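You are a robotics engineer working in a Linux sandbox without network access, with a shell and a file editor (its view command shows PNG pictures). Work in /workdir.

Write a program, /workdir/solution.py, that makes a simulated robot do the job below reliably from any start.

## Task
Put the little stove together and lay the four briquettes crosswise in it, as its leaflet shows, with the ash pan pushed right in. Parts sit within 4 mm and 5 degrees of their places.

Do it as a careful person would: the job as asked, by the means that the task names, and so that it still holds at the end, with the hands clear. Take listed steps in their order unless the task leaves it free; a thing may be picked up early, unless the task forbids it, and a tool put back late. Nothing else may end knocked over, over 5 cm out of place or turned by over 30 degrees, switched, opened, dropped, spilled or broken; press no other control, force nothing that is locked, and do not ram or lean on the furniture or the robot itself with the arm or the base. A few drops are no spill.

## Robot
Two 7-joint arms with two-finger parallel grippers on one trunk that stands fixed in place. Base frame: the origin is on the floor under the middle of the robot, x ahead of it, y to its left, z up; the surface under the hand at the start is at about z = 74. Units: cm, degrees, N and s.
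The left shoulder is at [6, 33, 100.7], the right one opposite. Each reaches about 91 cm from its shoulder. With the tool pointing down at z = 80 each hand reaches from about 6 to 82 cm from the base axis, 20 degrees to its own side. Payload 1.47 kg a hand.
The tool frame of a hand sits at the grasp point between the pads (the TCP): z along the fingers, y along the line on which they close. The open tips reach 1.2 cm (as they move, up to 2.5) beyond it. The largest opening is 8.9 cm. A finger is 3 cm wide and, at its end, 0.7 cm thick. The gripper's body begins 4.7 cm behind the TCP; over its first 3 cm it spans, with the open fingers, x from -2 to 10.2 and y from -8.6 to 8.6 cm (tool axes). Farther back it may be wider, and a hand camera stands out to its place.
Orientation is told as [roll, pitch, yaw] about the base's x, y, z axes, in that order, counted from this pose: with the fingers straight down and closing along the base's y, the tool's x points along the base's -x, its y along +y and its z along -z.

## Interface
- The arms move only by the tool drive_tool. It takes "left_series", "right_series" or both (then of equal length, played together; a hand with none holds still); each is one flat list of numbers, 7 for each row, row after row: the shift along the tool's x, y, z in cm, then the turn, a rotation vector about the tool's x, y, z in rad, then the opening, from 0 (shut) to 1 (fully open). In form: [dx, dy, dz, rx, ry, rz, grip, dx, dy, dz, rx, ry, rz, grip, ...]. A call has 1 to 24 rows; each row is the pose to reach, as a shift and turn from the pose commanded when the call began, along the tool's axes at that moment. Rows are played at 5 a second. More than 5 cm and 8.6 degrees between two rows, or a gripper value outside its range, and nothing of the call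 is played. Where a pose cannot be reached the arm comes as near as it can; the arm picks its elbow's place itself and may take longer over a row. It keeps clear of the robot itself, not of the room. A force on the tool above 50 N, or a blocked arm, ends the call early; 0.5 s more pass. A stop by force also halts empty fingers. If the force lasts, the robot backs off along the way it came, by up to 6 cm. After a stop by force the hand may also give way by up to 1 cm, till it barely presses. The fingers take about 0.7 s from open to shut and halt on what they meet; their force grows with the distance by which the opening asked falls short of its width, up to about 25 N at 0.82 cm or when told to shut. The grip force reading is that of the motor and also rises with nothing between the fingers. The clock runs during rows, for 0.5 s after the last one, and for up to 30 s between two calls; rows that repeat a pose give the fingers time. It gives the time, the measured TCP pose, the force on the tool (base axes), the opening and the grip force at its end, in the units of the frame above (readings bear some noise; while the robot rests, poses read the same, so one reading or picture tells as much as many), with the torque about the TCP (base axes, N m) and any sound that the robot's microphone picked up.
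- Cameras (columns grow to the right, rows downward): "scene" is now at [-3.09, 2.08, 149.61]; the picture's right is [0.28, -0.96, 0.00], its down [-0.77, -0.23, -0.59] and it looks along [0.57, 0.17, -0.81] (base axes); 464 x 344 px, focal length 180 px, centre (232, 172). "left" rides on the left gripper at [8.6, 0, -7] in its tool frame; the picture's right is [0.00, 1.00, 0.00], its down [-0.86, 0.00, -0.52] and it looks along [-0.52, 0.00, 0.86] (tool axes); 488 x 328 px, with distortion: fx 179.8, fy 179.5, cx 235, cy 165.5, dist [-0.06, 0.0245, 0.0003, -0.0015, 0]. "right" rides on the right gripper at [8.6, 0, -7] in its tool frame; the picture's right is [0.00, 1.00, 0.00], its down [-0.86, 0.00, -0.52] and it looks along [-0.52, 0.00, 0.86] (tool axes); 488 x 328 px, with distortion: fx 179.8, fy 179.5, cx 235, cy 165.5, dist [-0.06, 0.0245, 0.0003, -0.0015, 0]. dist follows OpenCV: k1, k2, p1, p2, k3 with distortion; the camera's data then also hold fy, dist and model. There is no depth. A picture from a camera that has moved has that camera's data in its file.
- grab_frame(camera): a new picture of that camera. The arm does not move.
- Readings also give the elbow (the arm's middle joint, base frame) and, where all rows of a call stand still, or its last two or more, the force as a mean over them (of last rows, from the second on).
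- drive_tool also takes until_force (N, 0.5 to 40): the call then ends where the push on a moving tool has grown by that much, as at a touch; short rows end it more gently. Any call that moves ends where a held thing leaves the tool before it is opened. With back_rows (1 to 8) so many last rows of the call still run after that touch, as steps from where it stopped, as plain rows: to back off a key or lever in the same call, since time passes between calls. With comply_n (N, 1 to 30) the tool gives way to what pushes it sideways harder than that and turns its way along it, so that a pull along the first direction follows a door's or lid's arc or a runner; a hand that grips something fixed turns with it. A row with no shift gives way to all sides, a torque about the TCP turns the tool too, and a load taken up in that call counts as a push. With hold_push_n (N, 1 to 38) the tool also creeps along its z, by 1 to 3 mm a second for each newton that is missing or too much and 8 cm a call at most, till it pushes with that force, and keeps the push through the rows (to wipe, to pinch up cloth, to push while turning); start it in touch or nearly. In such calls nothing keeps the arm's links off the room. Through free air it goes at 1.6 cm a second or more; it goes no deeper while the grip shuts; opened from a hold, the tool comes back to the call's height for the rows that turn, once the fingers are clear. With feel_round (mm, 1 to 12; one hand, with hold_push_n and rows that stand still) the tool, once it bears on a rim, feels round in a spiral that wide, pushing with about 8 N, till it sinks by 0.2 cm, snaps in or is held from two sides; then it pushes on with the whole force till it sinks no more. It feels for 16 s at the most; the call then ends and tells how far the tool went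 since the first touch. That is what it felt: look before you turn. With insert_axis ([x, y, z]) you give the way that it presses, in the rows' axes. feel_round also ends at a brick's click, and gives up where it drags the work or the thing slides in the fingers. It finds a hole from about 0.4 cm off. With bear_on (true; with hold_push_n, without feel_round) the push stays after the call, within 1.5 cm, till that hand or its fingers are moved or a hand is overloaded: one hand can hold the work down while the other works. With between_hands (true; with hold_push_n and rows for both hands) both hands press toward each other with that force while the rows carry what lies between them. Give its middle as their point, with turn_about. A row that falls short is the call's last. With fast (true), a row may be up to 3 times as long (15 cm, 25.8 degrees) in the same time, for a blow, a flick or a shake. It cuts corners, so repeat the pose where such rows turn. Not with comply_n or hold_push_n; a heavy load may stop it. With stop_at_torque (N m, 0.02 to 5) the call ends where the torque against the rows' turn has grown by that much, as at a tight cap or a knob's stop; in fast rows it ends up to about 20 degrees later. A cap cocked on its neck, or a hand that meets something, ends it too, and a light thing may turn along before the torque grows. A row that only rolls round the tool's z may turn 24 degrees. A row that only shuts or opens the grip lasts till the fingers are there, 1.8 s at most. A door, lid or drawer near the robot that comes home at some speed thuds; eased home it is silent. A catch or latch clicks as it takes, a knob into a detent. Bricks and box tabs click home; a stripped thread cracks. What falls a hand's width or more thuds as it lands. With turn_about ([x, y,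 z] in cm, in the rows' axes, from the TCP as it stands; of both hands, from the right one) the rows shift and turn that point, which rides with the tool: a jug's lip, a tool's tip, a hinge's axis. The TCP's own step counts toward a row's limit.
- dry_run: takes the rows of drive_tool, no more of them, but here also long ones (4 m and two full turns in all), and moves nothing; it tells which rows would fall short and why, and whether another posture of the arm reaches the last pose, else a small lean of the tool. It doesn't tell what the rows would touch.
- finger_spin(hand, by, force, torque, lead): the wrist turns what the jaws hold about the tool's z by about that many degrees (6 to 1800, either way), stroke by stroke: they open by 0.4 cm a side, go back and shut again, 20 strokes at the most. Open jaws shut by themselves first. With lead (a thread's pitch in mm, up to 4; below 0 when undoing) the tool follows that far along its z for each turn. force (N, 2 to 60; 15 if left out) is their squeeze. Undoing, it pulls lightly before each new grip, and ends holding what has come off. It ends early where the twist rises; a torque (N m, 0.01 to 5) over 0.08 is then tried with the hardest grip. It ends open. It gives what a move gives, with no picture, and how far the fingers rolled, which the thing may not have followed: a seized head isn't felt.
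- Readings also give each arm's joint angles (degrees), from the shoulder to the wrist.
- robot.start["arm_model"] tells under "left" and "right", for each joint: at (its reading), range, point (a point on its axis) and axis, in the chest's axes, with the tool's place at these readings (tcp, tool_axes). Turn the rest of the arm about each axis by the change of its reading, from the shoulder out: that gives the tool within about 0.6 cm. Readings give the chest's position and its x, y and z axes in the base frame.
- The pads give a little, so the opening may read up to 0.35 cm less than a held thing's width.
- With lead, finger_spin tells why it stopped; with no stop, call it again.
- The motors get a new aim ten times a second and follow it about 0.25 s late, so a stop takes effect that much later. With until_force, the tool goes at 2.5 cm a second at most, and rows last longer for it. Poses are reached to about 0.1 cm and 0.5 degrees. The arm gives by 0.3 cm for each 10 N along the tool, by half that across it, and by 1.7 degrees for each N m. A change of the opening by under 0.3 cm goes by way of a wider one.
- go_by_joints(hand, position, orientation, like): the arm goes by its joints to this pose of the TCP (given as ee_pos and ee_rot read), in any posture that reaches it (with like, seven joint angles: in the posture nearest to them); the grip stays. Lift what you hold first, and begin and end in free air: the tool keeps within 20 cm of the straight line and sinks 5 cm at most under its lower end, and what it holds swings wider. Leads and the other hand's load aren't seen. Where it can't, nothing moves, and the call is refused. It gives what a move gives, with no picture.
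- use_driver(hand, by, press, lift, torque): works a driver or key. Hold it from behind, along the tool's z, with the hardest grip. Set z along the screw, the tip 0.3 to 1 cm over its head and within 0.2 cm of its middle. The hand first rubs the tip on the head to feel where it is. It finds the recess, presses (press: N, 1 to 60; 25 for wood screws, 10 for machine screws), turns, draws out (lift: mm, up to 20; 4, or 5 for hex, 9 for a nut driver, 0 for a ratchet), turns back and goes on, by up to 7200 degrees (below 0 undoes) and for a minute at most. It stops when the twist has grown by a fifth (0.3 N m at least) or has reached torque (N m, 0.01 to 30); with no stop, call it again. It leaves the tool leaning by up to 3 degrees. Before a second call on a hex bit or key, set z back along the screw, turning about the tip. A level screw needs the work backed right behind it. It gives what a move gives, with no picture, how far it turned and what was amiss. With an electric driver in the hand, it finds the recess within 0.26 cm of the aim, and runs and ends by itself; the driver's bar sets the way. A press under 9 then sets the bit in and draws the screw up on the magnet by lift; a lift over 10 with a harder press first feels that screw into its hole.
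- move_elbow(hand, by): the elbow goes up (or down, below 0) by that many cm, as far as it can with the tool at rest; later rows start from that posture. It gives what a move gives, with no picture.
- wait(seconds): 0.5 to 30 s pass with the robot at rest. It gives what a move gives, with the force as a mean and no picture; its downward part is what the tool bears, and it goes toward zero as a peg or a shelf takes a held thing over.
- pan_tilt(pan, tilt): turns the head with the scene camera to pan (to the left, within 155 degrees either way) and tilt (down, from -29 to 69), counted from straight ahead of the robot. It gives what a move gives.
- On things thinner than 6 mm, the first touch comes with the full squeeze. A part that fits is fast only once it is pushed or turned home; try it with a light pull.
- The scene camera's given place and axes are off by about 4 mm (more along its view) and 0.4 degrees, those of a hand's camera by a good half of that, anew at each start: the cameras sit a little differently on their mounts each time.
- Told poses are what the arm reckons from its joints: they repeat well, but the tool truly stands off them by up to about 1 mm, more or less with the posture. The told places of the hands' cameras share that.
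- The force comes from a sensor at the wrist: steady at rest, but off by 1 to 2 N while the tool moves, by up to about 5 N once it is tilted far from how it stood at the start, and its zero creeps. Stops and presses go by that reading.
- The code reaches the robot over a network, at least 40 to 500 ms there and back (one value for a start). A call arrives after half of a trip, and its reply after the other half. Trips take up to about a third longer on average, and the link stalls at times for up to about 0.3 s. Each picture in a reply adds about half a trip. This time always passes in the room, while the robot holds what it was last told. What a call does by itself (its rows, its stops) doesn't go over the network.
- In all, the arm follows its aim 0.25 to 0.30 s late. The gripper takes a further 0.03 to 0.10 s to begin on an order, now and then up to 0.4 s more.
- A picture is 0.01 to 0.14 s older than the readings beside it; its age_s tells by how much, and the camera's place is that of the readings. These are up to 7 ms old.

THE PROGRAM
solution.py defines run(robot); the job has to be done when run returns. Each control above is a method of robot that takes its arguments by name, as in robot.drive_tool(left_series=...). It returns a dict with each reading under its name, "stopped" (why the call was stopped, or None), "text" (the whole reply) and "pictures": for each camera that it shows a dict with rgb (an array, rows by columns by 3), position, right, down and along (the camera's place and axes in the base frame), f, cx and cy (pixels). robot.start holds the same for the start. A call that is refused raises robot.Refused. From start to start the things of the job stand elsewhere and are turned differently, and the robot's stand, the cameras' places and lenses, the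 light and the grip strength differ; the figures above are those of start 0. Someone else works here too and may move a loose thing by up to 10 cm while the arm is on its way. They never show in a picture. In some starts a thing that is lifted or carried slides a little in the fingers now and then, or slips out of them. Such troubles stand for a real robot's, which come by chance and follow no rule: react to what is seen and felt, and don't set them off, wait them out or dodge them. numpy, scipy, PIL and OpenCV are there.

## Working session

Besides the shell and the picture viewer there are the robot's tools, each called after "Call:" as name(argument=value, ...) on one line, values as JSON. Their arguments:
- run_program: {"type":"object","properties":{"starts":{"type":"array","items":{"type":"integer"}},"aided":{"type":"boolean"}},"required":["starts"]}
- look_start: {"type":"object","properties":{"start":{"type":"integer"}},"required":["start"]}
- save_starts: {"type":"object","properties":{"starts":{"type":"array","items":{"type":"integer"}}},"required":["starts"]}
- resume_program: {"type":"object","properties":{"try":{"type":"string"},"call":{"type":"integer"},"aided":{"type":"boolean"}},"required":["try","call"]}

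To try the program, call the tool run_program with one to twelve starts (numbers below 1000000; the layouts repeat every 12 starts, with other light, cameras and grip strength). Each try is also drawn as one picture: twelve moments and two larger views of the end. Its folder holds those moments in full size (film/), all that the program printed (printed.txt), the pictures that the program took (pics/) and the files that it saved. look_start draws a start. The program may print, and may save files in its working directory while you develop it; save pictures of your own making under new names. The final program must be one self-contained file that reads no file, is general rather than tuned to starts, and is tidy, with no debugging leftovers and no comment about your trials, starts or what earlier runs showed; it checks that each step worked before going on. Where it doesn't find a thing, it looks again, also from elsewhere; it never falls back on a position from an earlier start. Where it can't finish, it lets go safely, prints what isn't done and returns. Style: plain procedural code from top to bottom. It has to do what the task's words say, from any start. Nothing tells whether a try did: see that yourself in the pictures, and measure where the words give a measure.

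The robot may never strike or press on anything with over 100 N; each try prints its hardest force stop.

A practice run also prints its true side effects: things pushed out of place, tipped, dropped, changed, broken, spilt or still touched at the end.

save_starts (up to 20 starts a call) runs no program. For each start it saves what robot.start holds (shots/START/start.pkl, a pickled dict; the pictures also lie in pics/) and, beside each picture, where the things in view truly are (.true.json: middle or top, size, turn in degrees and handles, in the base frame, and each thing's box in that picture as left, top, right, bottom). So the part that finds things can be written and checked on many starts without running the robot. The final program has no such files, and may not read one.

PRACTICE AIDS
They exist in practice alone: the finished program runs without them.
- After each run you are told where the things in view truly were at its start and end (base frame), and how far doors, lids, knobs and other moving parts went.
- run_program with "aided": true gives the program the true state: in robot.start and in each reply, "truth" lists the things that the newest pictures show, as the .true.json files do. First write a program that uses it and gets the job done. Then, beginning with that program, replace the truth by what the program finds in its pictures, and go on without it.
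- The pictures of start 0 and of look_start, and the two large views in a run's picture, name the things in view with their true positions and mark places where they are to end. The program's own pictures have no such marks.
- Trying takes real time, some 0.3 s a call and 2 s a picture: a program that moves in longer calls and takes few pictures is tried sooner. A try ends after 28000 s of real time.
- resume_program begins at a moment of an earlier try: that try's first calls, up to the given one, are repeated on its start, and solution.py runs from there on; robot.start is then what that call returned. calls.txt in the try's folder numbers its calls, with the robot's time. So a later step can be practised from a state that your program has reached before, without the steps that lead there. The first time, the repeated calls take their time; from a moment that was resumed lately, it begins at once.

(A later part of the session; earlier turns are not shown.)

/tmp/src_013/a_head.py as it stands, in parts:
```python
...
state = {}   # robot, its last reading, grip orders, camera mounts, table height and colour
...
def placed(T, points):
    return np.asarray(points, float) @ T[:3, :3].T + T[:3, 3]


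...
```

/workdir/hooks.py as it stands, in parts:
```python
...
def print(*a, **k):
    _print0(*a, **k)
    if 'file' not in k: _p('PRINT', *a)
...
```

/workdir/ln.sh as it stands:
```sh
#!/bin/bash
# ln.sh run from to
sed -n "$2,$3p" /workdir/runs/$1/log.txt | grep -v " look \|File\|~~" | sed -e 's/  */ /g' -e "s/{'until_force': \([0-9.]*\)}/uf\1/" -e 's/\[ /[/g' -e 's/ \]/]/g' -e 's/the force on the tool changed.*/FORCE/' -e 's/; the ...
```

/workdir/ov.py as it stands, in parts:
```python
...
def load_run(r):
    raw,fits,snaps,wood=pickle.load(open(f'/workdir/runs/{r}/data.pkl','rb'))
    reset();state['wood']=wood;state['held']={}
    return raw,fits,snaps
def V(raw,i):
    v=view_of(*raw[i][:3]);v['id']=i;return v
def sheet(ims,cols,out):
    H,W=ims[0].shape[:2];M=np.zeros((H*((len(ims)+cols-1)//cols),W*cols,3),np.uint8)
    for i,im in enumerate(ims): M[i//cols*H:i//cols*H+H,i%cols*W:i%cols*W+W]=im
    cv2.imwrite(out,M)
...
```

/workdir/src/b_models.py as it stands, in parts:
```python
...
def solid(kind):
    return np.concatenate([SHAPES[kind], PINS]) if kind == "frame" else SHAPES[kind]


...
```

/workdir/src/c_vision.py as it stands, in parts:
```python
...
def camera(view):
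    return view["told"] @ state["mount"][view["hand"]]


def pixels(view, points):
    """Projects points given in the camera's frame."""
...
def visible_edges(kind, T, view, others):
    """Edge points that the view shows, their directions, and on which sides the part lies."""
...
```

```bash
cd /workdir && grep -n "PRINT" runs/014_start{3,11}/log.txt | cut -c1-130; n=$(grep -n "slipped" runs/014_start3/log.txt | head -1 | cut -d: -f1); ./ln.sh 014_start3 $((n-12)) $n;  n=$(grep -n "slipped" runs/014_start11/log.txt | head -1 | cut -d: -f1); ./ln.sh 014_start11 $((n-12)) $n; n=$(grep -n "sit right" runs/014_start11/log.txt | head -1 | cut -d: -f1); ./ln.sh 014_start11 $((n-32)) $n
```

```text
runs/014_start3/log.txt:549: 576.4 PRINT Looking again, as the pot rest slipped out of the fingers.
runs/014_start3/log.txt:708: 723.6 PRINT The stove is together.
runs/014_start11/log.txt:320: 478.9 PRINT Looking again, as the briquette does not sit right.
runs/014_start11/log.txt:403: 575.9 PRINT Looking again, as the briquette does not sit right.
runs/014_start11/log.txt:790: 962.4 PRINT Looking again, as the pot rest slipped out of the fingers.
runs/014_start11/log.txt:793: 963.2 PRINT Looking again, as the right hand was stopped: stopped in row 1 (right hand): the held th
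runs/014_start11/log.txt:983:1174.4 PRINT Looking again, as the pan is not where it was.
runs/014_start11/log.txt:1045:1245.7 PRINT Looking again, as the pan is not where it was.
runs/014_start11/log.txt:1114:1338.1 PRINT Looking again, as no hand can take hold of the frame.
runs/014_start11/log.txt:1118:1349.8 PRINT Not in place: pan
 562.3 fit135 loose pot rest share 0.92 moved [-0. -0. -0.01] [-0. -0.01 0.01] ERR [-0.07 -0.19 0.03] -0.4 tilt 0.0/0
 568.4 #293 r 5 uf8 [56.1 -17.55 81.26] [-0.1 0. 108.4] F [0.2 -0.2 0.8] op 3.61 
 568.4 fit136 loose pot rest share 0.94 moved [0.01 0.02 -0.] [-0.01 0.01 -0.01] ERR [-0.06 -0.17 0.03] -0.4 tilt 0.0/0
 568.4 fit137 loose pot rest share 0.92 moved [0.01 0. 0.01] [-0.01 0.02 -0.01] ERR [-0.05 -0.17 0.04] -0.4 tilt 0.0/0
 571.1 #295 r 6 uf6 [56.15 -17.43 76.69] [-0.1 0. 108.4] F [0.3 0. 1.] op 3.61 
 572.7 #296 r 3 [56.12 -17.48 76.67] [-0.1 0. 108.4] F [0. -0.1 0.6] op 1.8 
 572.7 fit138 take pot rest share 0.89 moved [-0.02 0.01 0.01] [-0.1 0.21 -0.1] ERR [-0.04 -0.14 0.05] 0.3 tilt 0.2/0
 574.5 #298 r 5 [56.13 -17.53 79.69] [0. 0. 108.4] F [0.1 -0.4 -2.2] op 1.8 
 574.5 >> lower_in right 
 576.4 #299 r 5 [56.16 -17.48 93.72] [-0.4 0.1 108.4] F [-0.1 0. 1.] op 0.0 stopped in row 5 (right hand): the held thing left the tool
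 576.4 PRINT Looking again, as the pot rest slipped out of the fingers.
 948.4 fit180 loose pot rest share 0.93 moved [-0.09 0.02 0.02] [0. 0.01 -0.16] ERR [-0.04 -0.05 -0.01] -0.2 tilt 0.0/0
 948.4 fit181 loose pot rest share 0.92 moved [0. -0. 0.01] [0. 0.01 -0.] ERR [-0.03 -0.05 -0.] -0.2 tilt 0.0/0
 954.6 #446 r 5 uf8 [58.16 -15.9 81.17] [0.2 -0.2 -87.9] F [0.4 0.2 0.6] op 3.55 
 954.6 fit182 loose pot rest share 0.94 moved [0.01 0.01 -0.02] [0. -0.01 -0.] ERR [-0.03 -0.04 -0.03] -0.2 tilt 0.0/0
 954.6 fit183 loose pot rest share 0.90 moved [0.01 0. -0.02] [-0. -0.01 -0.01] ERR [-0.02 -0.04 -0.05] -0.2 tilt 0.0/0
 957.5 #448 r 6 uf6 [58.11 -15.88 76.67] [-0.4 -0.3 -88.4] F [0.4 0.3 0.7] op 3.55 
 959.3 #449 r 3 [58.11 -15.88 76.7] [-0.3 0.2 -88.4] F [-0.1 0. 1.3] op 1.8 
 959.3 fit184 take pot rest share 0.83 moved [0.07 -0.02 0.01] [-0.31 0.11 -0.05] ERR [-0.06 -0.15 -0.02] -0.5 tilt 0.1/0
 962.4 #451 r 5 [58.1 -15.84 79.55] [-0.4 0.2 -88.4] F [0.4 -0.3 0.9] op 0.0 stopped in row 5 (right hand): the held thing left the tool
 962.4 PRINT Looking again, as the pot rest slipped out of the fingers.
 449.9 fit48 loose briquette share 0.89 moved [-0.04 0.05 -0.] [-0. -0. 0.81] ERR [0.12 0.12 -0.02] -0.4 tilt 0.0/0
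 449.9 fit49 loose briquette share 0.89 moved [-0. 0. -0.] [-0. -0. 0.] ERR [0.12 0.12 -0.03] -0.4 tilt 0.0/0
 456.1 #187 l 5 uf8 [72.28 -0.92 82.33] [8.4 9.7 -171.1] F [0.4 -0.1 -0.1] op 4.67 
 456.1 fit50 loose briquette share 0.87 moved [-0.01 -0.03 0.] [0. 0. 0.26] ERR [0.11 0.09 -0.02] -0.1 tilt 0.0/0
 456.1 fit51 loose briquette share 0.78 moved [-0. -0. 0.01] [0. 0. -0.] ERR [0.11 0.09 -0.01] -0.1 tilt 0.0/0
 459.0 #189 l 6 uf6 [72.41 -1.53 77.87] [7.9 9.7 -170.7] F [0.6 0.1 0.] op 4.67 
 460.7 #190 l 3 [72.41 -1.54 77.89] [8. 9.8 -170.7] F [0.3 -0.4 0.3] op 3.55 
 460.7 fit52 take briquette share 0.77 moved [-0.03 -0.01 0.04] [-0.06 0.12 0.19] ERR [0.08 0.08 0.02] -0.9 tilt 0.2/0
 462.8 #192 l 5 [72.36 -1.49 80.8] [7.9 9.7 -170.7] F [0.3 0. -0.9] op 3.55 
 462.8 >> lower_in left 
 464.7 #193 l 5 [72.39 -1.5 95.54] [10.4 12.7 -170.3] F [0.6 -0.2 -1.3] op 3.49 
 466.9 #194 l 7 [57.6 11.17 95.25] [8.4 10. 149.] F [0.1 -0.2 -0.6] op 3.49 
 466.9 fit53 held briquette share 0.78 moved [0.06 0. -0.] [0. -0.01 -0.01] ERR [0.05 0.09 0.28] -0.5 tilt 0.3/5
 466.9 fit54 frame frame share 0.77 moved [0. -0.07 0.06] [-0.04 -0.01 -0.14] ERR [-0.13 -0.13 0.01] 0.2 tilt 0.1/0
 466.9 >> line_up left False
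 472.5 #196 l 12 uf6 [57.61 11.25 83.96] [8.4 9.9 148.4] F [0.2 -0.3 -0.9] op 3.49 
 472.5 fit55 held briquette share 0.64 moved [0.04 -0.01 -0.04] [-0.01 -0.01 0.02] ERR [0.1 0.06 0.25] 0.0 tilt 0.3/5
 472.5 fit56 frame frame share 0.93 moved [0.06 0.06 0.02] [0. -0.12 0.1] ERR [-0.07 -0.06 0.03] 0.3 tilt 0.0/0
 472.5 misfit 0.03 [0.02 0. -0.08] [-0.2 -0.16 -0.25]
 474.0 #198 l 1 uf3 [57.63 11.24 84.] [8.4 9.9 148.4] F [0.5 0. -0.6] op 3.49 
 475.8 #199 l 6 uf3 [57.67 11.2 83.12] [8.4 9.9 148.4] F [0.5 0. 0.5] op 3.49 stopped in row 6 (left hand): FORCE
 475.8 >> release left 
 477.3 #200 l 3 [57.67 11.21 83.12] [8.4 9.9 148.4] F [0.3 0. 0.1] op 4.2 
 478.9 #201 l 4 [57.99 11.82 87.53] [8.4 9.9 148.4] F [0.2 -0.3 -0.2] op 4.2 
 478.9 fit57 frame frame share 0.94 moved [-0.02 -0.02 0.] [-0.01 -0.03 0.04] ERR [-0.09 -0.09 0.03] 0.3 tilt 0.0/0
 478.9 fit58 placed briquette share 0.70 moved [0. 0.44 0.01] [-0. 0.04 -0.16] ERR [-0.01 0.08 0.33] 0.1 tilt 0.1/20
 478.9 off_place 3 briquette 0.42 0.2
 478.9 PRINT Looking again, as the briquette does not sit right.
```

```bash
cd /workdir && ./ln.sh 014_start11 355 403 | grep -v "frame frame" | cut -c1-150;  ./ln.sh 014_start11 440 475 | grep -v "frame frame" | cut -c1-150; echo; ./ln.sh 014_start11 945 984 | grep "fit\|off_pl\|>>" | cut -c1-150
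```

```text
 534.9 fit62 find_again briquette share 0.92 moved [0.04 -0. -0.26] [0.3 0.52 -0.33] ERR [0.19 0.05 -0.28] -0.0 tilt 0.6/0
 534.9 fit63 find_again briquette share 0.92 moved [-0. 0.02 -0.01] [0.03 -0.01 0.14] ERR [0.19 0.07 -0.29] 0.1 tilt 0.6/0
 534.9 fit64 find_again briquette share 0.81 moved [-0. 0.11 0.19] [0.55 1.22 -0.44] ERR [-0.01 0.18 0.52] -0.3 tilt 1.4/20
 534.9 fit65 find_again briquette share 0.82 moved [-0. -0. -0.] [0.05 0.09 -0.12] ERR [-0.01 0.18 0.52] -0.4 tilt 1.5/20
 534.9 >> check_stove 
 534.9 fit66 placed pan share 0.65 moved [-0.23 -0.09 0.12] [-0.2 -0.41 0.41] ERR [-0.18 -0.02 0.02] 0.5 tilt 0.1/0
 534.9 off_place 0 pan 0.35 0.2
 534.9 fit67 placed briquette share 0.76 moved [0.05 -0.02 0.02] [0. 0.01 0.19] ERR [-0.18 0.1 -0.02] -0.1 tilt 0.1/0
 534.9 off_place 2 briquette 0.17 0.4
 534.9 found None [('fr', 56.2, 8.7, 147), ('pa', 60.5, 15.6, -122), ('gr', 56.3, 8.7, 147), ('br', 54.6, 6.5, -33), ('na', 66.3, 38.3, 91), ('na', 69
 534.9 off_place 3 briquette 0.50 1.6
 534.9 >> build_in 3
 534.9 grasp briquette [57.89 11.36] 6.1 left lean -0 x 0.0 across 8
 534.9 >> take briquette left 
 551.2 #232 l 18 [58.31 11.97 94.28] [7.5 -1.4 146.5] F [0. 0.3 0.1] op 4.73 
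 551.2 fit68 loose briquette share 0.72 moved [-0.01 0.01 0.] [-0. -0. 0.17] ERR [-0.02 0.19 0.52] -0.3 tilt 1.5/20
 551.2 fit69 loose briquette share 0.72 moved [0. 0. -0.] [0. -0. 0.] ERR [-0.02 0.19 0.52] -0.3 tilt 1.5/20
 555.1 #234 l 3 uf8 [58.29 11.99 87.15] [7.5 -1.5 146.7] F [0.2 0.1 0.] op 4.73 
 555.1 fit70 loose briquette share 0.78 moved [0.01 -0.01 0.] [0. 0. -0.42] ERR [-0.01 0.19 0.52] -0.7 tilt 1.5/20
 555.1 fit71 loose briquette share 0.78 moved [0. -0. 0.] [0. 0. -0.01] ERR [-0.01 0.19 0.52] -0.7 tilt 1.5/20
 557.9 #236 l 5 uf6 [58.04 11.47 82.77] [7.5 -1.5 146.2] F [0.1 0.2 0.1] op 4.73 
 559.5 #237 l 3 [58.02 11.45 82.77] [7.5 -1.5 146.2] F [0.1 0.2 0.3] op 3.6 
 559.5 fit72 take briquette share 0.73 moved [0.02 -0.04 -0.03] [-0.11 -0.11 -0.16] ERR [0.01 0.1 0.49] -1.0 tilt 1.3/19
 561.6 #239 l 5 [58.04 11.49 85.79] [7.6 -1.5 146.2] F [-0.1 0.2 -1.] op 3.6 
 561.6 >> lower_in left 
 563.2 #240 l 4 [57.96 11.51 95.08] [7.5 -1.5 146.2] F [0. 0. -0.4] op 3.6 
 564.1 #241 l 1 [57.79 11.17 94.99] [8. -0.1 147.5] F [0.1 0.3 -0.7] op 3.6 
 564.1 fit73 held briquette share 0.82 moved [0.05 -0.01 -0.] [-0.03 -0.01 0.05] ERR [0.07 0.06 0.63] -0.4 tilt 0.0/19
 564.1 >> line_up left False
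 569.9 #243 l 12 uf6 [57.7 11.14 83.73] [8. -0.2 147.4] F [0. -0.1 -0.3] op 3.6 
 569.9 fit75 held briquette share 0.75 moved [0.04 -0.02 -0.05] [-0.02 -0.01 0.05] ERR [0.04 0.05 0.55] -0.5 tilt 0.0/19
 569.9 misfit 0.04 [0.01 0.01 -0.09] [0. -0.05 0.29]
 571.2 #245 l 1 uf3 [57.69 11.14 83.76] [8. -0.2 147.5] F [0.2 0.1 -0.5] op 3.6 
 573.0 #246 l 6 uf3 [57.72 11.15 82.83] [8. -0.2 147.5] F [0. 0.1 0.4] op 3.6 stopped in row 6 (left hand): FORCE
 573.0 >> release left 
 574.6 #247 l 3 [57.72 11.15 82.84] [8. -0.2 147.4] F [-0.1 0. 0.2] op 4.17 
 575.9 #248 l 3 [58. 11.67 87.2] [8. -0.2 147.5] F [-0.3 -0.1 0.] op 4.17 
 575.9 fit78 placed briquette share 0.76 moved [-0.09 0.3 0.01] [-0. 0.02 -0.18] ERR [-0.04 0.12 0.54] 0.0 tilt 0.1/30
 575.9 off_place 3 briquette 0.31 0.2
 575.9 PRINT Looking again, as the briquette does not sit right.
 634.3 fit84 find_again briquette share 0.77 moved [0.01 0.04 0.19] [0.22 1.23 -0.06] ERR [-0.04 0.16 0.73] -0.0 tilt 1.4/30
 634.3 fit85 find_again briquette share 0.77 moved [-0.01 0.01 0.01] [0.02 0.1 -0.07] ERR [-0.05 0.16 0.75] -0.1 tilt 1.5/30
 634.3 >> check_stove 
 634.3 fit86 placed pan share 0.67 moved [-0.04 -0.01 -0.06] [-0.09 0.03 -0.08] ERR [-0.23 -0.04 -0.08] 0.5 tilt 0.1/0
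 634.3 off_place 0 pan 0.40 0.2
 634.3 fit87 placed briquette share 0.79 moved [0.1 -0.02 0.02] [-0. -0.01 -0.04] ERR [-0.09 0.08 -0.14] -0.1 tilt 0.1/0
 634.3 off_place 2 briquette 0.12 0.4
 634.3 found None [('fr', 56.2, 8.7, 147), ('pa', 60.5, 15.7, -123), ('gr', 56.3, 8.7, 147), ('br', 54.7, 6.4, -33), ('na', 66.3, 38.4, 91), ('na', 69
 634.3 off_place 3 briquette 0.41 1.5
 634.3 >> build_in 3
 634.3 grasp briquette [57.75 11.27] 5.9 left lean -0 x 0.0 across 8
 634.3 >> take briquette left 
 651.9 #279 l 18 [58.17 11.89 94.24] [7.9 -1.5 146.7] F [-0.9 -0.4 0.1] op 4.67 
 651.9 fit88 loose briquette share 0.75 moved [0.05 0.01 -0.] [0. -0. 0.] ERR [-0. 0.18 0.74] -0.1 tilt 1.5/30
 651.9 fit89 loose briquette share 0.75 moved [0. -0. -0.] [0. -0. -0.] ERR [-0. 0.18 0.74] -0.1 tilt 1.5/30
 655.8 #281 l 3 uf8 [58.25 11.93 87.21] [7.9 -1.5 146.9] F [-0.2 0.1 0.3] op 4.67 
 655.8 fit90 loose briquette share 0.84 moved [-0.01 -0.02 -0.] [0. -0. -0.12] ERR [-0.01 0.15 0.74] -0.2 tilt 1.5/30
 655.8 fit91 loose briquette share 0.84 moved [-0. -0. 0.] [0. -0. -0.] ERR [-0.01 0.15 0.74] -0.2 tilt 1.5/30
 658.7 #283 l 6 uf6 [57.92 11.37 82.75] [7.9 -1.5 146.9] F [0.2 -0.2 0.6] op 4.67 
 660.4 #284 l 3 [57.93 11.34 82.76] [7.9 -1.5 146.9] F [-0.1 -0.1 0.] op 3.55 
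 660.4 fit92 take briquette share 0.75 moved [0.03 -0.03 -0.06] [-0.06 -0.19 -0.17] ERR [0.02 0.11 0.68] -0.2 tilt 1.3/30
 662.5 #286 l 5 [57.96 11.34 85.83] [7.9 -1.4 146.9] F [0. 0. -0.8] op 3.55 
 662.5 >> lower_in left 
 664.0 #287 l 4 [57.92 11.35 95.03] [7.9 -1.5 146.9] F [0. -0.3 -1.] op 3.55 
 665.0 #288 l 1 [57.74 11.13 94.98] [7.9 0.1 147.5] F [-0.2 0. -0.8] op 3.55 
 665.0 fit93 held briquette share 0.81 moved [0.09 -0.01 -0.07] [-0.01 -0.04 0.01] ERR [0.21 0.13 0.82] -0.5 tilt 0.2/30
 665.0 >> line_up left False
 670.8 #290 l 12 uf6 [57.67 11.19 83.76] [7.9 0. 146.9] F [-0.2 0. -0.4] op 3.55 
 670.8 fit95 held briquette share 0.75 moved [0.06 -0.02 -0.1] [-0.01 -0.03 0.03] ERR [0.1 0.11 0.77] -0.0 tilt 0.2/30

1155.3 fit216 frame frame share 0.83 moved [0.01 -0.01 0.01] [-0.01 -0.02 0.04] ERR [-0.07 -0.15 0.01] 0.3 tilt 0.1/0
1155.3 fit217 find_again pan share 0.63 moved [-0.02 -0.01 -0.02] [0.6 0.35 0.08] ERR [-0.21 -0.05 -0.05] 0.6 tilt 0.5/0
1155.3 fit218 find_again pan share 0.63 moved [-0. 0. -0.] [0.06 0.03 -0.02] ERR [-0.21 -0.05 -0.06] 0.5 tilt 0.5/0
1155.3 >> check_stove 
1155.3 fit219 placed narrow tile share 0.45 moved [-0. -0.03 -0.01] [0. -0.03 -0.12] ERR [0.07 0.1 -0.05] -0.8 tilt 0.3/0
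1155.3 off_place 6 narrow tile 0.05 0.2
1155.3 fit220 placed narrow tile share 0.75 moved [-0. -0.04 0.02] [0.14 -0.03 -0.12] ERR [0.22 -0.01 -0.17] 0.4 tilt 0.7/0
1155.3 off_place 7 narrow tile 0.08 0.6
1155.3 fit221 placed wide tile share 0.84 moved [-0.01 -0.14 -0.07] [-0.28 0.17 -0.22] ERR [-0.06 -0.04 -0.2] -0.0 tilt 1.1/0
1155.3 off_place 9 wide tile 0.13 1.2
1155.3 fit222 placed wide tile share 0.83 moved [0.02 0.08 -0.04] [-0.13 0.03 -0.03] ERR [0.07 0.17 -0.25] 0.1 tilt 1.0/0
1155.3 off_place 8 wide tile 0.17 0.9
1155.3 fit223 placed pot rest share 0.90 moved [0.08 -0.01 -0.06] [0.05 -0.03 -0.13] ERR [-0.12 0.01 0.02] 0.1 tilt 0.7/0
1155.3 off_place 10 pot rest 0.02 0.7
1155.3 fit224 placed briquette share 0.85 moved [0.09 -0.01 -0.01] [0. 0.05 -0.01] ERR [-0.11 -0.05 -0.05] 0.1 tilt 0.2/0
1155.3 off_place 4 briquette 0.06 0.3
1155.3 fit225 placed briquette share 0.74 moved [-0.12 0.01 -0.] [-0. 0.05 0.17] ERR [0.11 -0.04 -0.04] -0.7 tilt 0.1/0
1155.3 off_place 5 briquette 0.07 0.1
1155.3 fit226 placed pot rest share 0.90 moved [-0.12 0.02 -0.05] [-0.08 0.13 -0.13] ERR [0.18 -0.07 0.01] 0.3 tilt 0.6/0
1155.3 off_place 11 pot rest 0.05 0.6
1155.3 off_place 0 pan 0.37 0.6
1155.3 >> build_in 0
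1155.3 >> take pan left 
1168.5 fit227 loose pan share 0.51 moved [0.01 0.05 -0.01] [0. 0. -0.64] ERR [-0.2 0. -0.06] -0.1 tilt 0.5/0
1168.5 fit228 loose pan share 0.51 moved [-0. 0. -0.01] [-0. 0. -0.] ERR [-0.2 0. -0.07] -0.1 tilt 0.5/0
1174.4 fit229 loose pan share 0.50 moved [-0. 0. -0.01] [0. 0. -0.19] ERR [-0.2 0. -0.07] -0.3 tilt 0.5/0
1174.4 fit230 loose pan share 0.00 moved [0. 0. 0.] [0. 0. -0.] ERR [-0.2 0. -0.07] -0.3 tilt 0.5/0
1174.4 >> let_go
```

```bash
cd /workdir && cat > t19.py <<'EOF'
import re,sys
for r in sys.argv[1:]:
    g=[];out=[];op=None;tl=None
    for l in open(f'runs/{r}/log.txt'):
        if '>> build_in' in l: g=[]
        m=re.search(r'grasp briquette \[.*\] ([\d.]+) (\w+) lean (\S+) x (\S+) across (\S+)',l)
        if m: g.append((float(m[1]),m[3],m[5]))
        m=re.search(r'measure_held briquette.*tilt \S+/(\d+)',l)
        if m: tl=m[1]
        m=re.search(r'(build_in|measure_placed) briquette.*tilt \S+/(\d+)',l)
        if m and g: b=min(g);out.append(f'[{b[1]},{b[2]}]{tl}->{m[2]}');g=[]
    print(r,*out)
EOF
python t19.py 013_start{0..11} 014_start{3,6,11}; OMP_NUM_THREADS=1 python - <<'EOF'
from t12 import *
raw,fits,snaps=load_run('014_start11')
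for i in (66,86,218):
    f=fits[i];print(f['ids'])
f=fits[66];state['mount']=f['mount']
ims=[]
for j in f['ids']:
    v=V(raw,j);s=5
    im=cv2.resize((255*(v['image'].clip(0,255)/255)**.7).astype(np.uint8)[...,::-1],None,fx=s,fy=s,interpolation=cv2.INTER_CUBIC)
    P,D,S=visible_edges('pan',f['R'],v,f['others']+[(solid('pan'),f['R'])])
    for p in pixels(v,placed(inv(camera(v))@f['R'],P)): cv2.circle(im,tuple(np.round((p+.5)*s-.5).astype(int).tolist()),1,(0,255,0),-1)
    c=(pixels(v,placed(inv(camera(v))@f['R'],np.array([[0,0,2.]])))[0]*s).astype(int)
    im=cv2.copyMakeBorder(im,300,300,300,300,0)[c[1]+50:c[1]+550,c[0]+50:c[0]+550];ims.append(cv2.rotate(im,cv2.ROTATE_180))
sheet(ims,3,'pics/m.png')
EOF
```

```text
013_start0 [10,-4]1->0 [10,-8]1->0 [15,0]0->0 [20,0]0->0
013_start1 [15,8]1->0 [10,-8]0->0 [10,0]1->0 [10,0]0->0
013_start2 [10,8]0->0 [5,8]1->0 [15,0]1->0 [15,0]1->0
013_start3 [5,0]0->0 [10,8]2->0 [15,0]1->0
013_start4 [10,-4]0->0 [5,8]0->0 [10,0]0->0 [15,0]0->0
013_start5 [-0,0]1->0 [10,-8]2->0 [5,-8]1->0 [15,0]0->0
013_start6 [-0,4]1->0 [-0,8]1->0 [-0,0]1->0 [10,0]0->0
013_start7 [-0,-8]0->0 [10,8]2->0 [10,0]0->0 [10,0]0->0
013_start8 [10,8]1->0 [10,-4]1->0 [10,0]0->0 [10,0]1->0
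013_start9 [-0,4]1->0 [-0,8]1->0 [10,0]1->0 [15,0]0->0
013_start10 [15,0]0->0 [15,-8]2->0 [15,0]0->0 [10,0]0->0
013_start11 [5,0]0->0 [10,8]1->0 [10,0]0->0 [20,-12]5->0
014_start3 [5,-4]1->0 [10,8]7->0 [15,0]0->0 [20,0]0->0
014_start6 [-0,8]0->0 [-0,8]0->0 [-0,0]1->0 [10,0]0->0
014_start11 [5,8]0->0 [10,8]5->20 [-0,8]19->30 [-0,8]30->36 [10,0]0->0 [10,0]0->0
[71, 72, 73, 74, 75]
[88, 89, 90, 91, 92]
[171, 172, 173, 174, 175, 176, 177, 178, 179, 180, 181]
```

View /workdir/pics/m.png

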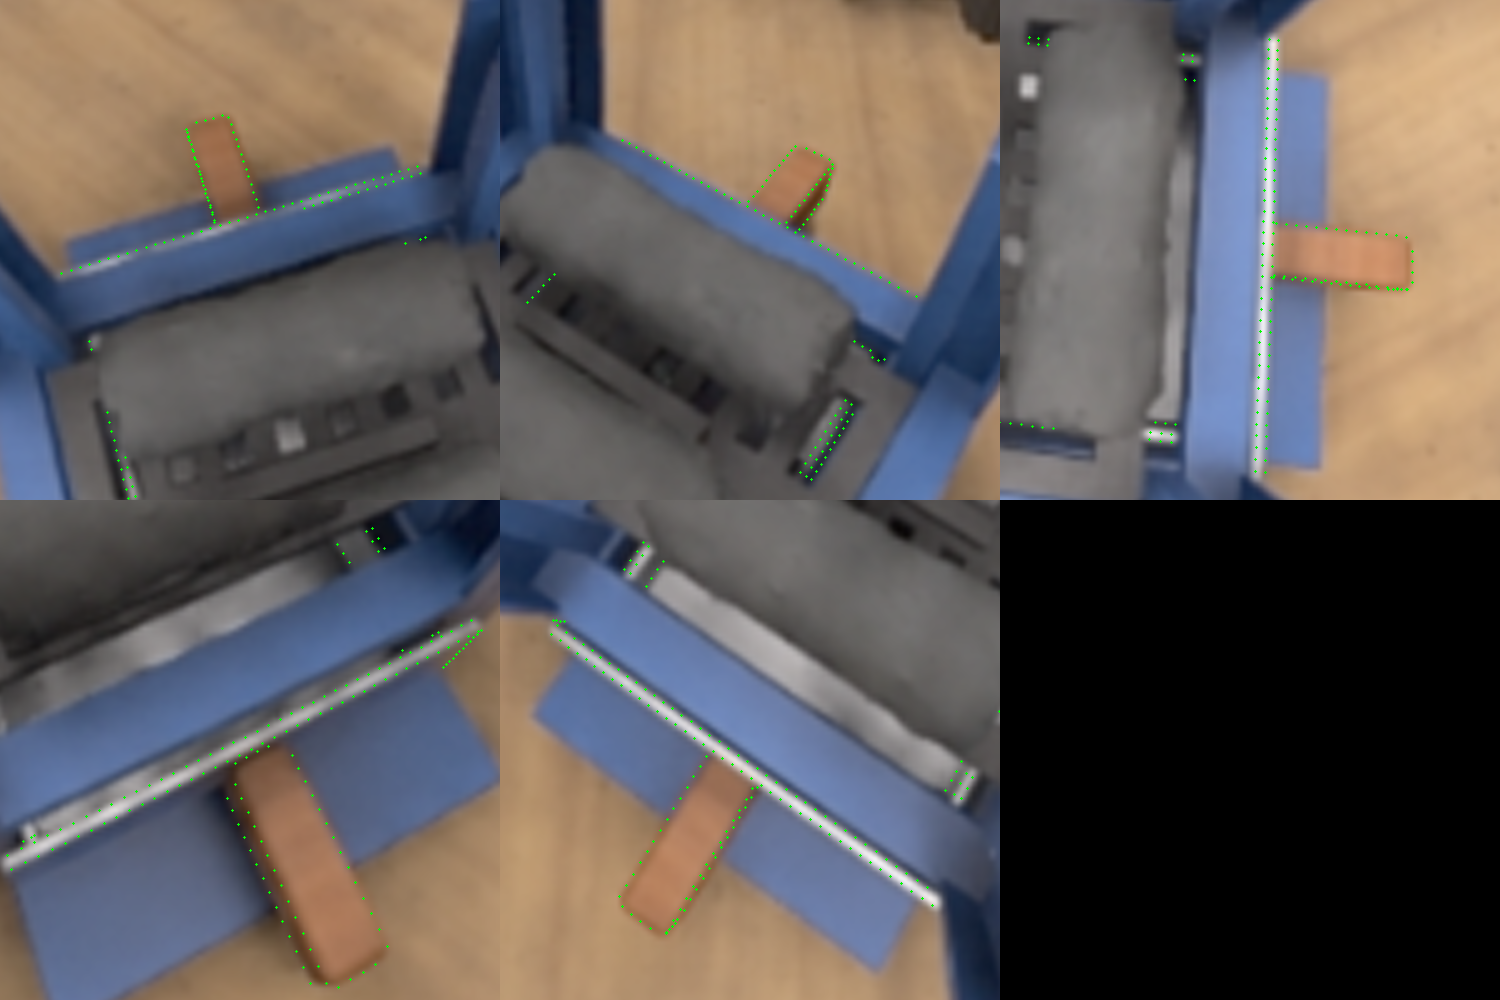

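```bash
cd /workdir && ls && wc -l src/* hooks.py && cat build.sh
```

```text
build.sh
chk.py
crop.py
dev.py
ed.py
exp1.py
exp2.py
exp3.py
exp4.py
exp5.py
exp6.py
explib.py
fitdev.py
hooks.py
lg.sh
ln.sh
mont.py
o1.txt
o2.txt
ov.py
pics
q1.pkl
runs
shots
show.py
solution.py
src
start0
t1.py
t10.py
t11.py
t12.py
t13.py
t14.py
t15.py
t16.py
t17.py
t18.py
t19.py
t2.py
t3.py
t4.py
t5.py
t6.py
t7.py
t8.py
t9.py
tools.py
variants.py
   67 src/a_head.py
  124 src/b_models.py
  412 src/c_vision.py
  111 src/d_motion.py
  234 src/e_plan.py
  473 src/f_job.py
   95 hooks.py
 1516 total
#!/bin/bash
cd /workdir; cat src/[a-z]_*.py > solution.py
[ "$1" = dbg ] && cat hooks.py >> solution.py
python -c "import ast;ast.parse(open('solution.py').read())" && wc -l solution.py
```

```bash
cd /workdir && cat src/a_head.py src/b_models.py
```

```text
"""Puts the test stove together as its leaflet shows.

Every part is found in the hand cameras' pictures by its colour and outline, and measured by
fitting a model of its edges. The fits are tight, so each part is measured again in the hand,
together with the frame, just before it goes in. Units: cm, degrees and N.
"""
import functools
import itertools

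import cv2
import numpy as np
from numpy.linalg import inv, norm
from scipy.spatial.transform import Rotation

HANDS = ("left", "right")
UP = np.array([0.0, 0.0, 1.0])
TABLE = 74.0   # height of the bench

state = {}   # robot, its last reading, grip orders, camera mounts, table height and colour
parts = []   # the frame, then each other part: kind, pose, and whether it is built in


class Trouble(Exception):
    """A step did not work."""


# ---------------------------------------------------------------- poses

def pose(shift=(0, 0, 0), turn=(0, 0, 0)):
    """A 4 x 4 pose from a shift and a rotation vector in degrees."""
    T = np.eye(4)
    T[:3, :3] = Rotation.from_rotvec(np.array(turn, float), degrees=True).as_matrix()
    T[:3, 3] = shift
    return T


def flat(x, y, z, yaw):
    return pose((x, y, z), (0, 0, yaw))


def placed(T, points):
    return np.asarray(points, float) @ T[:3, :3].T + T[:3, 3]


def turn_of(T):
    return Rotation.from_matrix(T[:3, :3]).as_rotvec(degrees=True)


def yaw_of(T):
    return np.degrees(np.arctan2(T[1, 0], T[0, 0]))


def wrap(angle):
    return (angle + 180) % 360 - 180


def unit(v):
    return v / np.maximum(norm(v, axis=-1, keepdims=True), 1e-9)


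def gap(A, B):
    """Distance and angle between two poses."""
    return norm(A[:3, 3] - B[:3, 3]), norm(turn_of(inv(A) @ B))


DOWN = pose(turn=(0, 180, 0))   # the tool with its fingers straight down



# ---------------------------------------------------------------- shapes of the parts and the hand

def box(xs, ys, zs, mirror=""):
    """A box as its two corners, and its mirror images across the named axes."""
    return [np.sort([[a * xs[0], b * ys[0], zs[0]], [a * xs[1], b * ys[1], zs[1]]], axis=0)
            for a in (1, -1)[:1 + ("x" in mirror)] for b in (1, -1)[:1 + ("y" in mirror)]]


# Each shape stands on z = 0, and the fingers close on it along its y. The frame's front is its -y.
SHAPES = {kind: np.array(boxes) for kind, boxes in {
    "frame": box((-8.6, 8.6), (-7.8, 7.8), (0, 0.5)) + box((-6.15, 6.15), (-11.3, -7.8), (0, 0.5))
    + box((7, 8.6), (-7.8, 7.8), (0, 4.9), "x") + box((5.8, 7), (-7.8, 7.8), (0, 4.3), "x")
    + box((-7, 7), (6.1, 7.8), (0, 4.9)) + box((-7, 7), (-7.8, -6.1), (3.9, 4.9))
    + box((6.9, 8.6), (6.1, 7.8), (4.3, 13.55), "xy") + box((6.02, 6.9), (5.22, 6.1), (4.3, 13.55), "xy")
    + box((8.34, 8.6), (5.03, 6.1), (4.9, 13.55), "xy") + box((5.83, 6.9), (7.54, 7.8), (4.9, 13.55), "xy"),
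    "pan": box((0, 12.92), (-5.6, 5.6), (0, 0.2)) + box((0, 12.92), (5.4, 5.6), (0, 2.55), "y")
    + box((12.72, 12.92), (-5.6, 5.6), (0, 2.55)) + box((-0.27, 0), (-6.2, 6.2), (0, 3.63))
    + box((-4.71, 0), (-0.75, 0.75), (0.67, 2.64)),
    "grate": box((-6.85, 6.85), (-0.78, 0.78), (0, 0.6)) + box((-6.85, 6.85), (3.85, 5.05), (0, 0.6), "y")
    + box((5.82, 6.85), (-4, 4), (0, 0.6), "x")
    + sum((box((1.553 * i - 0.39, 1.553 * i + 0.39), (-4, 4), (0, 0.6)) for i in range(-3, 4)), [])
    + box((-2.96, 2.96), (-0.35, 0.35), (0, 1.68)) + box((-4.47, 4.47), (4.33, 4.77), (0, 1), "y"),
    "briquette": box((-4.8, 4.8), (-1.6, 1.6), (1.1, 2.4)) + box((-4.8, 4.8), (-0.65, 0.65), (0.15, 3.35))
    + box((-4.8, 4.8), (-1.22, 1.22), (0.53, 2.97)),
    "narrow tile": box((-6, 6), (-0.6, 0.6), (0, 8.5)),
    "wide tile": box((-6.8, 6.8), (-0.6, 0.6), (0, 8.5)),
    "pot rest": box((-8.3, 8.3), (-0.9, 0.9), (0, 0.96)) + box((3.1, 3.7), (0.9, 4.96), (0, 0.96), "x")
    + box((3.1, 3.7), (1.27, 4.96), (0, 1.96), "x"),
}.items()}
PINS = np.array(box((7.35, 8.15), (6.6, 7.4), (13.55, 15.1), "xy"))
RACK_SLOT = np.array(box((-5, 5), (0.7, 1.6), (-0.8, 1.8), "y") + box((-5, 5), (-1.6, 1.6), (-0.8, -0.1)))
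BRIQUETTE_SKIN = np.array([[end * (4.3 + 0.7 * np.sin(a)), r * np.cos(b), 1.75 + r * np.sin(b)]
                           for end in (1, -1) for a in np.radians([0, 22, 45, 68, 90])
                           for r in [1.05 + 0.7 * np.cos(a)] for b in np.radians(np.arange(0, 360, 15))])

# The leaflet's steps: each part and its place in the frame.
PLACES = [("pan", flat(0, -7.8, 0.5, 90)), ("grate", flat(0, 0, 4.3, 0)),
          ("briquette", flat(0, 2.68, 4.9, 0)), ("briquette", flat(0, -2.68, 4.9, 0)),
          ("briquette", flat(2.68, 0, 8.4, 90)), ("briquette", flat(-2.68, 0, 8.4, 90)),
          ("narrow tile", flat(7.62, 0, 4.9, 90)), ("narrow tile", flat(-7.62, 0, 4.9, 90)),
          ("wide tile", flat(0, 6.82, 4.9, 0)), ("wide tile", flat(0, -6.82, 4.9, 0)),
          ("pot rest", flat(7.75, 0, 13.55, 90)), ("pot rest", flat(-7.75, 0, 13.55, -90))]
LAYERS = [0, 1, 2, 2, 3, 3, 4, 4, 4, 4, 5, 5]   # from the grate up, each layer covers those before it

# The shelf that overhangs the back of the bench, and the leaflets that lean on it
SHELF_EDGE = 79.5
SHELF = [(np.array(box((0, 14), (-70, 70), (4.2, 5.5))), pose((SHELF_EDGE, 0, TABLE))),
         (np.array(box((0, 4), (-70, 70), (0, 35))), pose((SHELF_EDGE, 0, TABLE + 5.5), (0, 32, 0)))]

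FULL_OPENING = 8.89


def solid(kind):
    return np.concatenate([SHAPES[kind], PINS]) if kind == "frame" else SHAPES[kind]


def bounds(kind):
    return np.array([[SHAPES[kind][:, 0].min(0), SHAPES[kind][:, 1].max(0)]])


def flips(kind):
    """The turns about the upright after which a part looks the same."""
    return (0,) if kind in ("frame", "pan", "pot rest") else (0, 180)


def tip_reach(width):
    """How far the fingertips reach beyond the grasp point; they swing on links."""
    return np.sqrt(5.5 ** 2 - (width / 2 - 0.9) ** 2) - 3.0


def hand_boxes(width):
    w, tip = width / 2, tip_reach(width)
    return np.array(box((-1.6, 1.6), (w, w + 0.75), (tip - 1, tip), "y")
                    + box((-1.6, 1.6), (w, w + 1.2), (tip - 4, tip - 1), "y")
                    + box((-1.6, 1.6), (w + 0.3, w + 2.5), (tip - 6, tip - 3.6), "y")
                    + box((-0.8, 0.8), (w + 1, w + 4), (tip - 7, tip - 5.2), "y")
                    + box((-0.8, 0.8), (1, w + 4.9), (tip - 9.5, tip - 6.2), "y")
                    + box((-2.3, 3.3), (-5.4, 5.4), (-10, -4.7)) + box((-3.9, 3.9), (-5.2, 5.2), (-20, -9))
                    + box((-5.7, -3), (-1.8, 1.8), (-12, -8.4)) + box((3.7, 8.7), (-1, 1), (-12.8, -9.3))
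                    + box((8, 11.5), (-1.3, 1.3), (-9.8, -6.6)))


def distance_to(boxes, points):
    """Distance of each point from the nearest box, below 0 inside it."""
    out = np.maximum(boxes[:, 0] - points[:, None], points[:, None] - boxes[:, 1])
    return (norm(np.maximum(out, 0), axis=2) + np.minimum(out.max(2), 0)).min(1)


def hides(boxes, eye, points):
    """Whether a box stands between the eye and each point."""
    ray = (eye - points)[:, None] + 1e-9
    a, b = (boxes[:, 0] + 0.004 - points[:, None]) / ray, (boxes[:, 1] - 0.004 - points[:, None]) / ray
    enters, leaves = np.minimum(a, b).max(2), np.maximum(a, b).min(2)
    return ((enters < leaves) & (leaves > 0) & (enters < 1)).any(1)


def skin(boxes, step):
    """Points on the outside of the boxes."""
    points = []
    for low, high in boxes:
        grid = np.array(list(itertools.product(
            *[np.linspace(a, b, int(np.ceil((b - a) / step)) + 1) for a, b in zip(low, high)])))
        points.append(grid[(np.isclose(grid, low) | np.isclose(grid, high)).any(1)])
    points = np.concatenate(points)
    return points[distance_to(boxes, points) > -0.01]


@functools.cache
def edges(kind):
    """Points along the edges of a shape, and the edge's direction at each."""
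    boxes, points, directions = SHAPES[kind], [], []
    for axis in range(3):
        along, u, v = np.roll(np.eye(3), -axis, axis=0)
        steps = np.arange((boxes @ along).min() + 0.151, (boxes @ along).max(), min(np.ptp(boxes @ along) / 8, 0.3))
        grid = np.array(list(itertools.product(steps, np.unique(boxes @ u), np.unique(boxes @ v)))) @ [along, u, v]
        for shift in (-0.14, 0.14):
            filled = sum(distance_to(boxes, grid + shift * along + 0.01 * (a * u + b * v)) < 0
                         for a in (1, -1) for b in (1, -1))
            grid = grid[filled % 2 == 1]
        points.append(grid)
        directions.append(np.tile(along, (len(grid), 1)))
    return np.concatenate(points), np.concatenate(directions)
```

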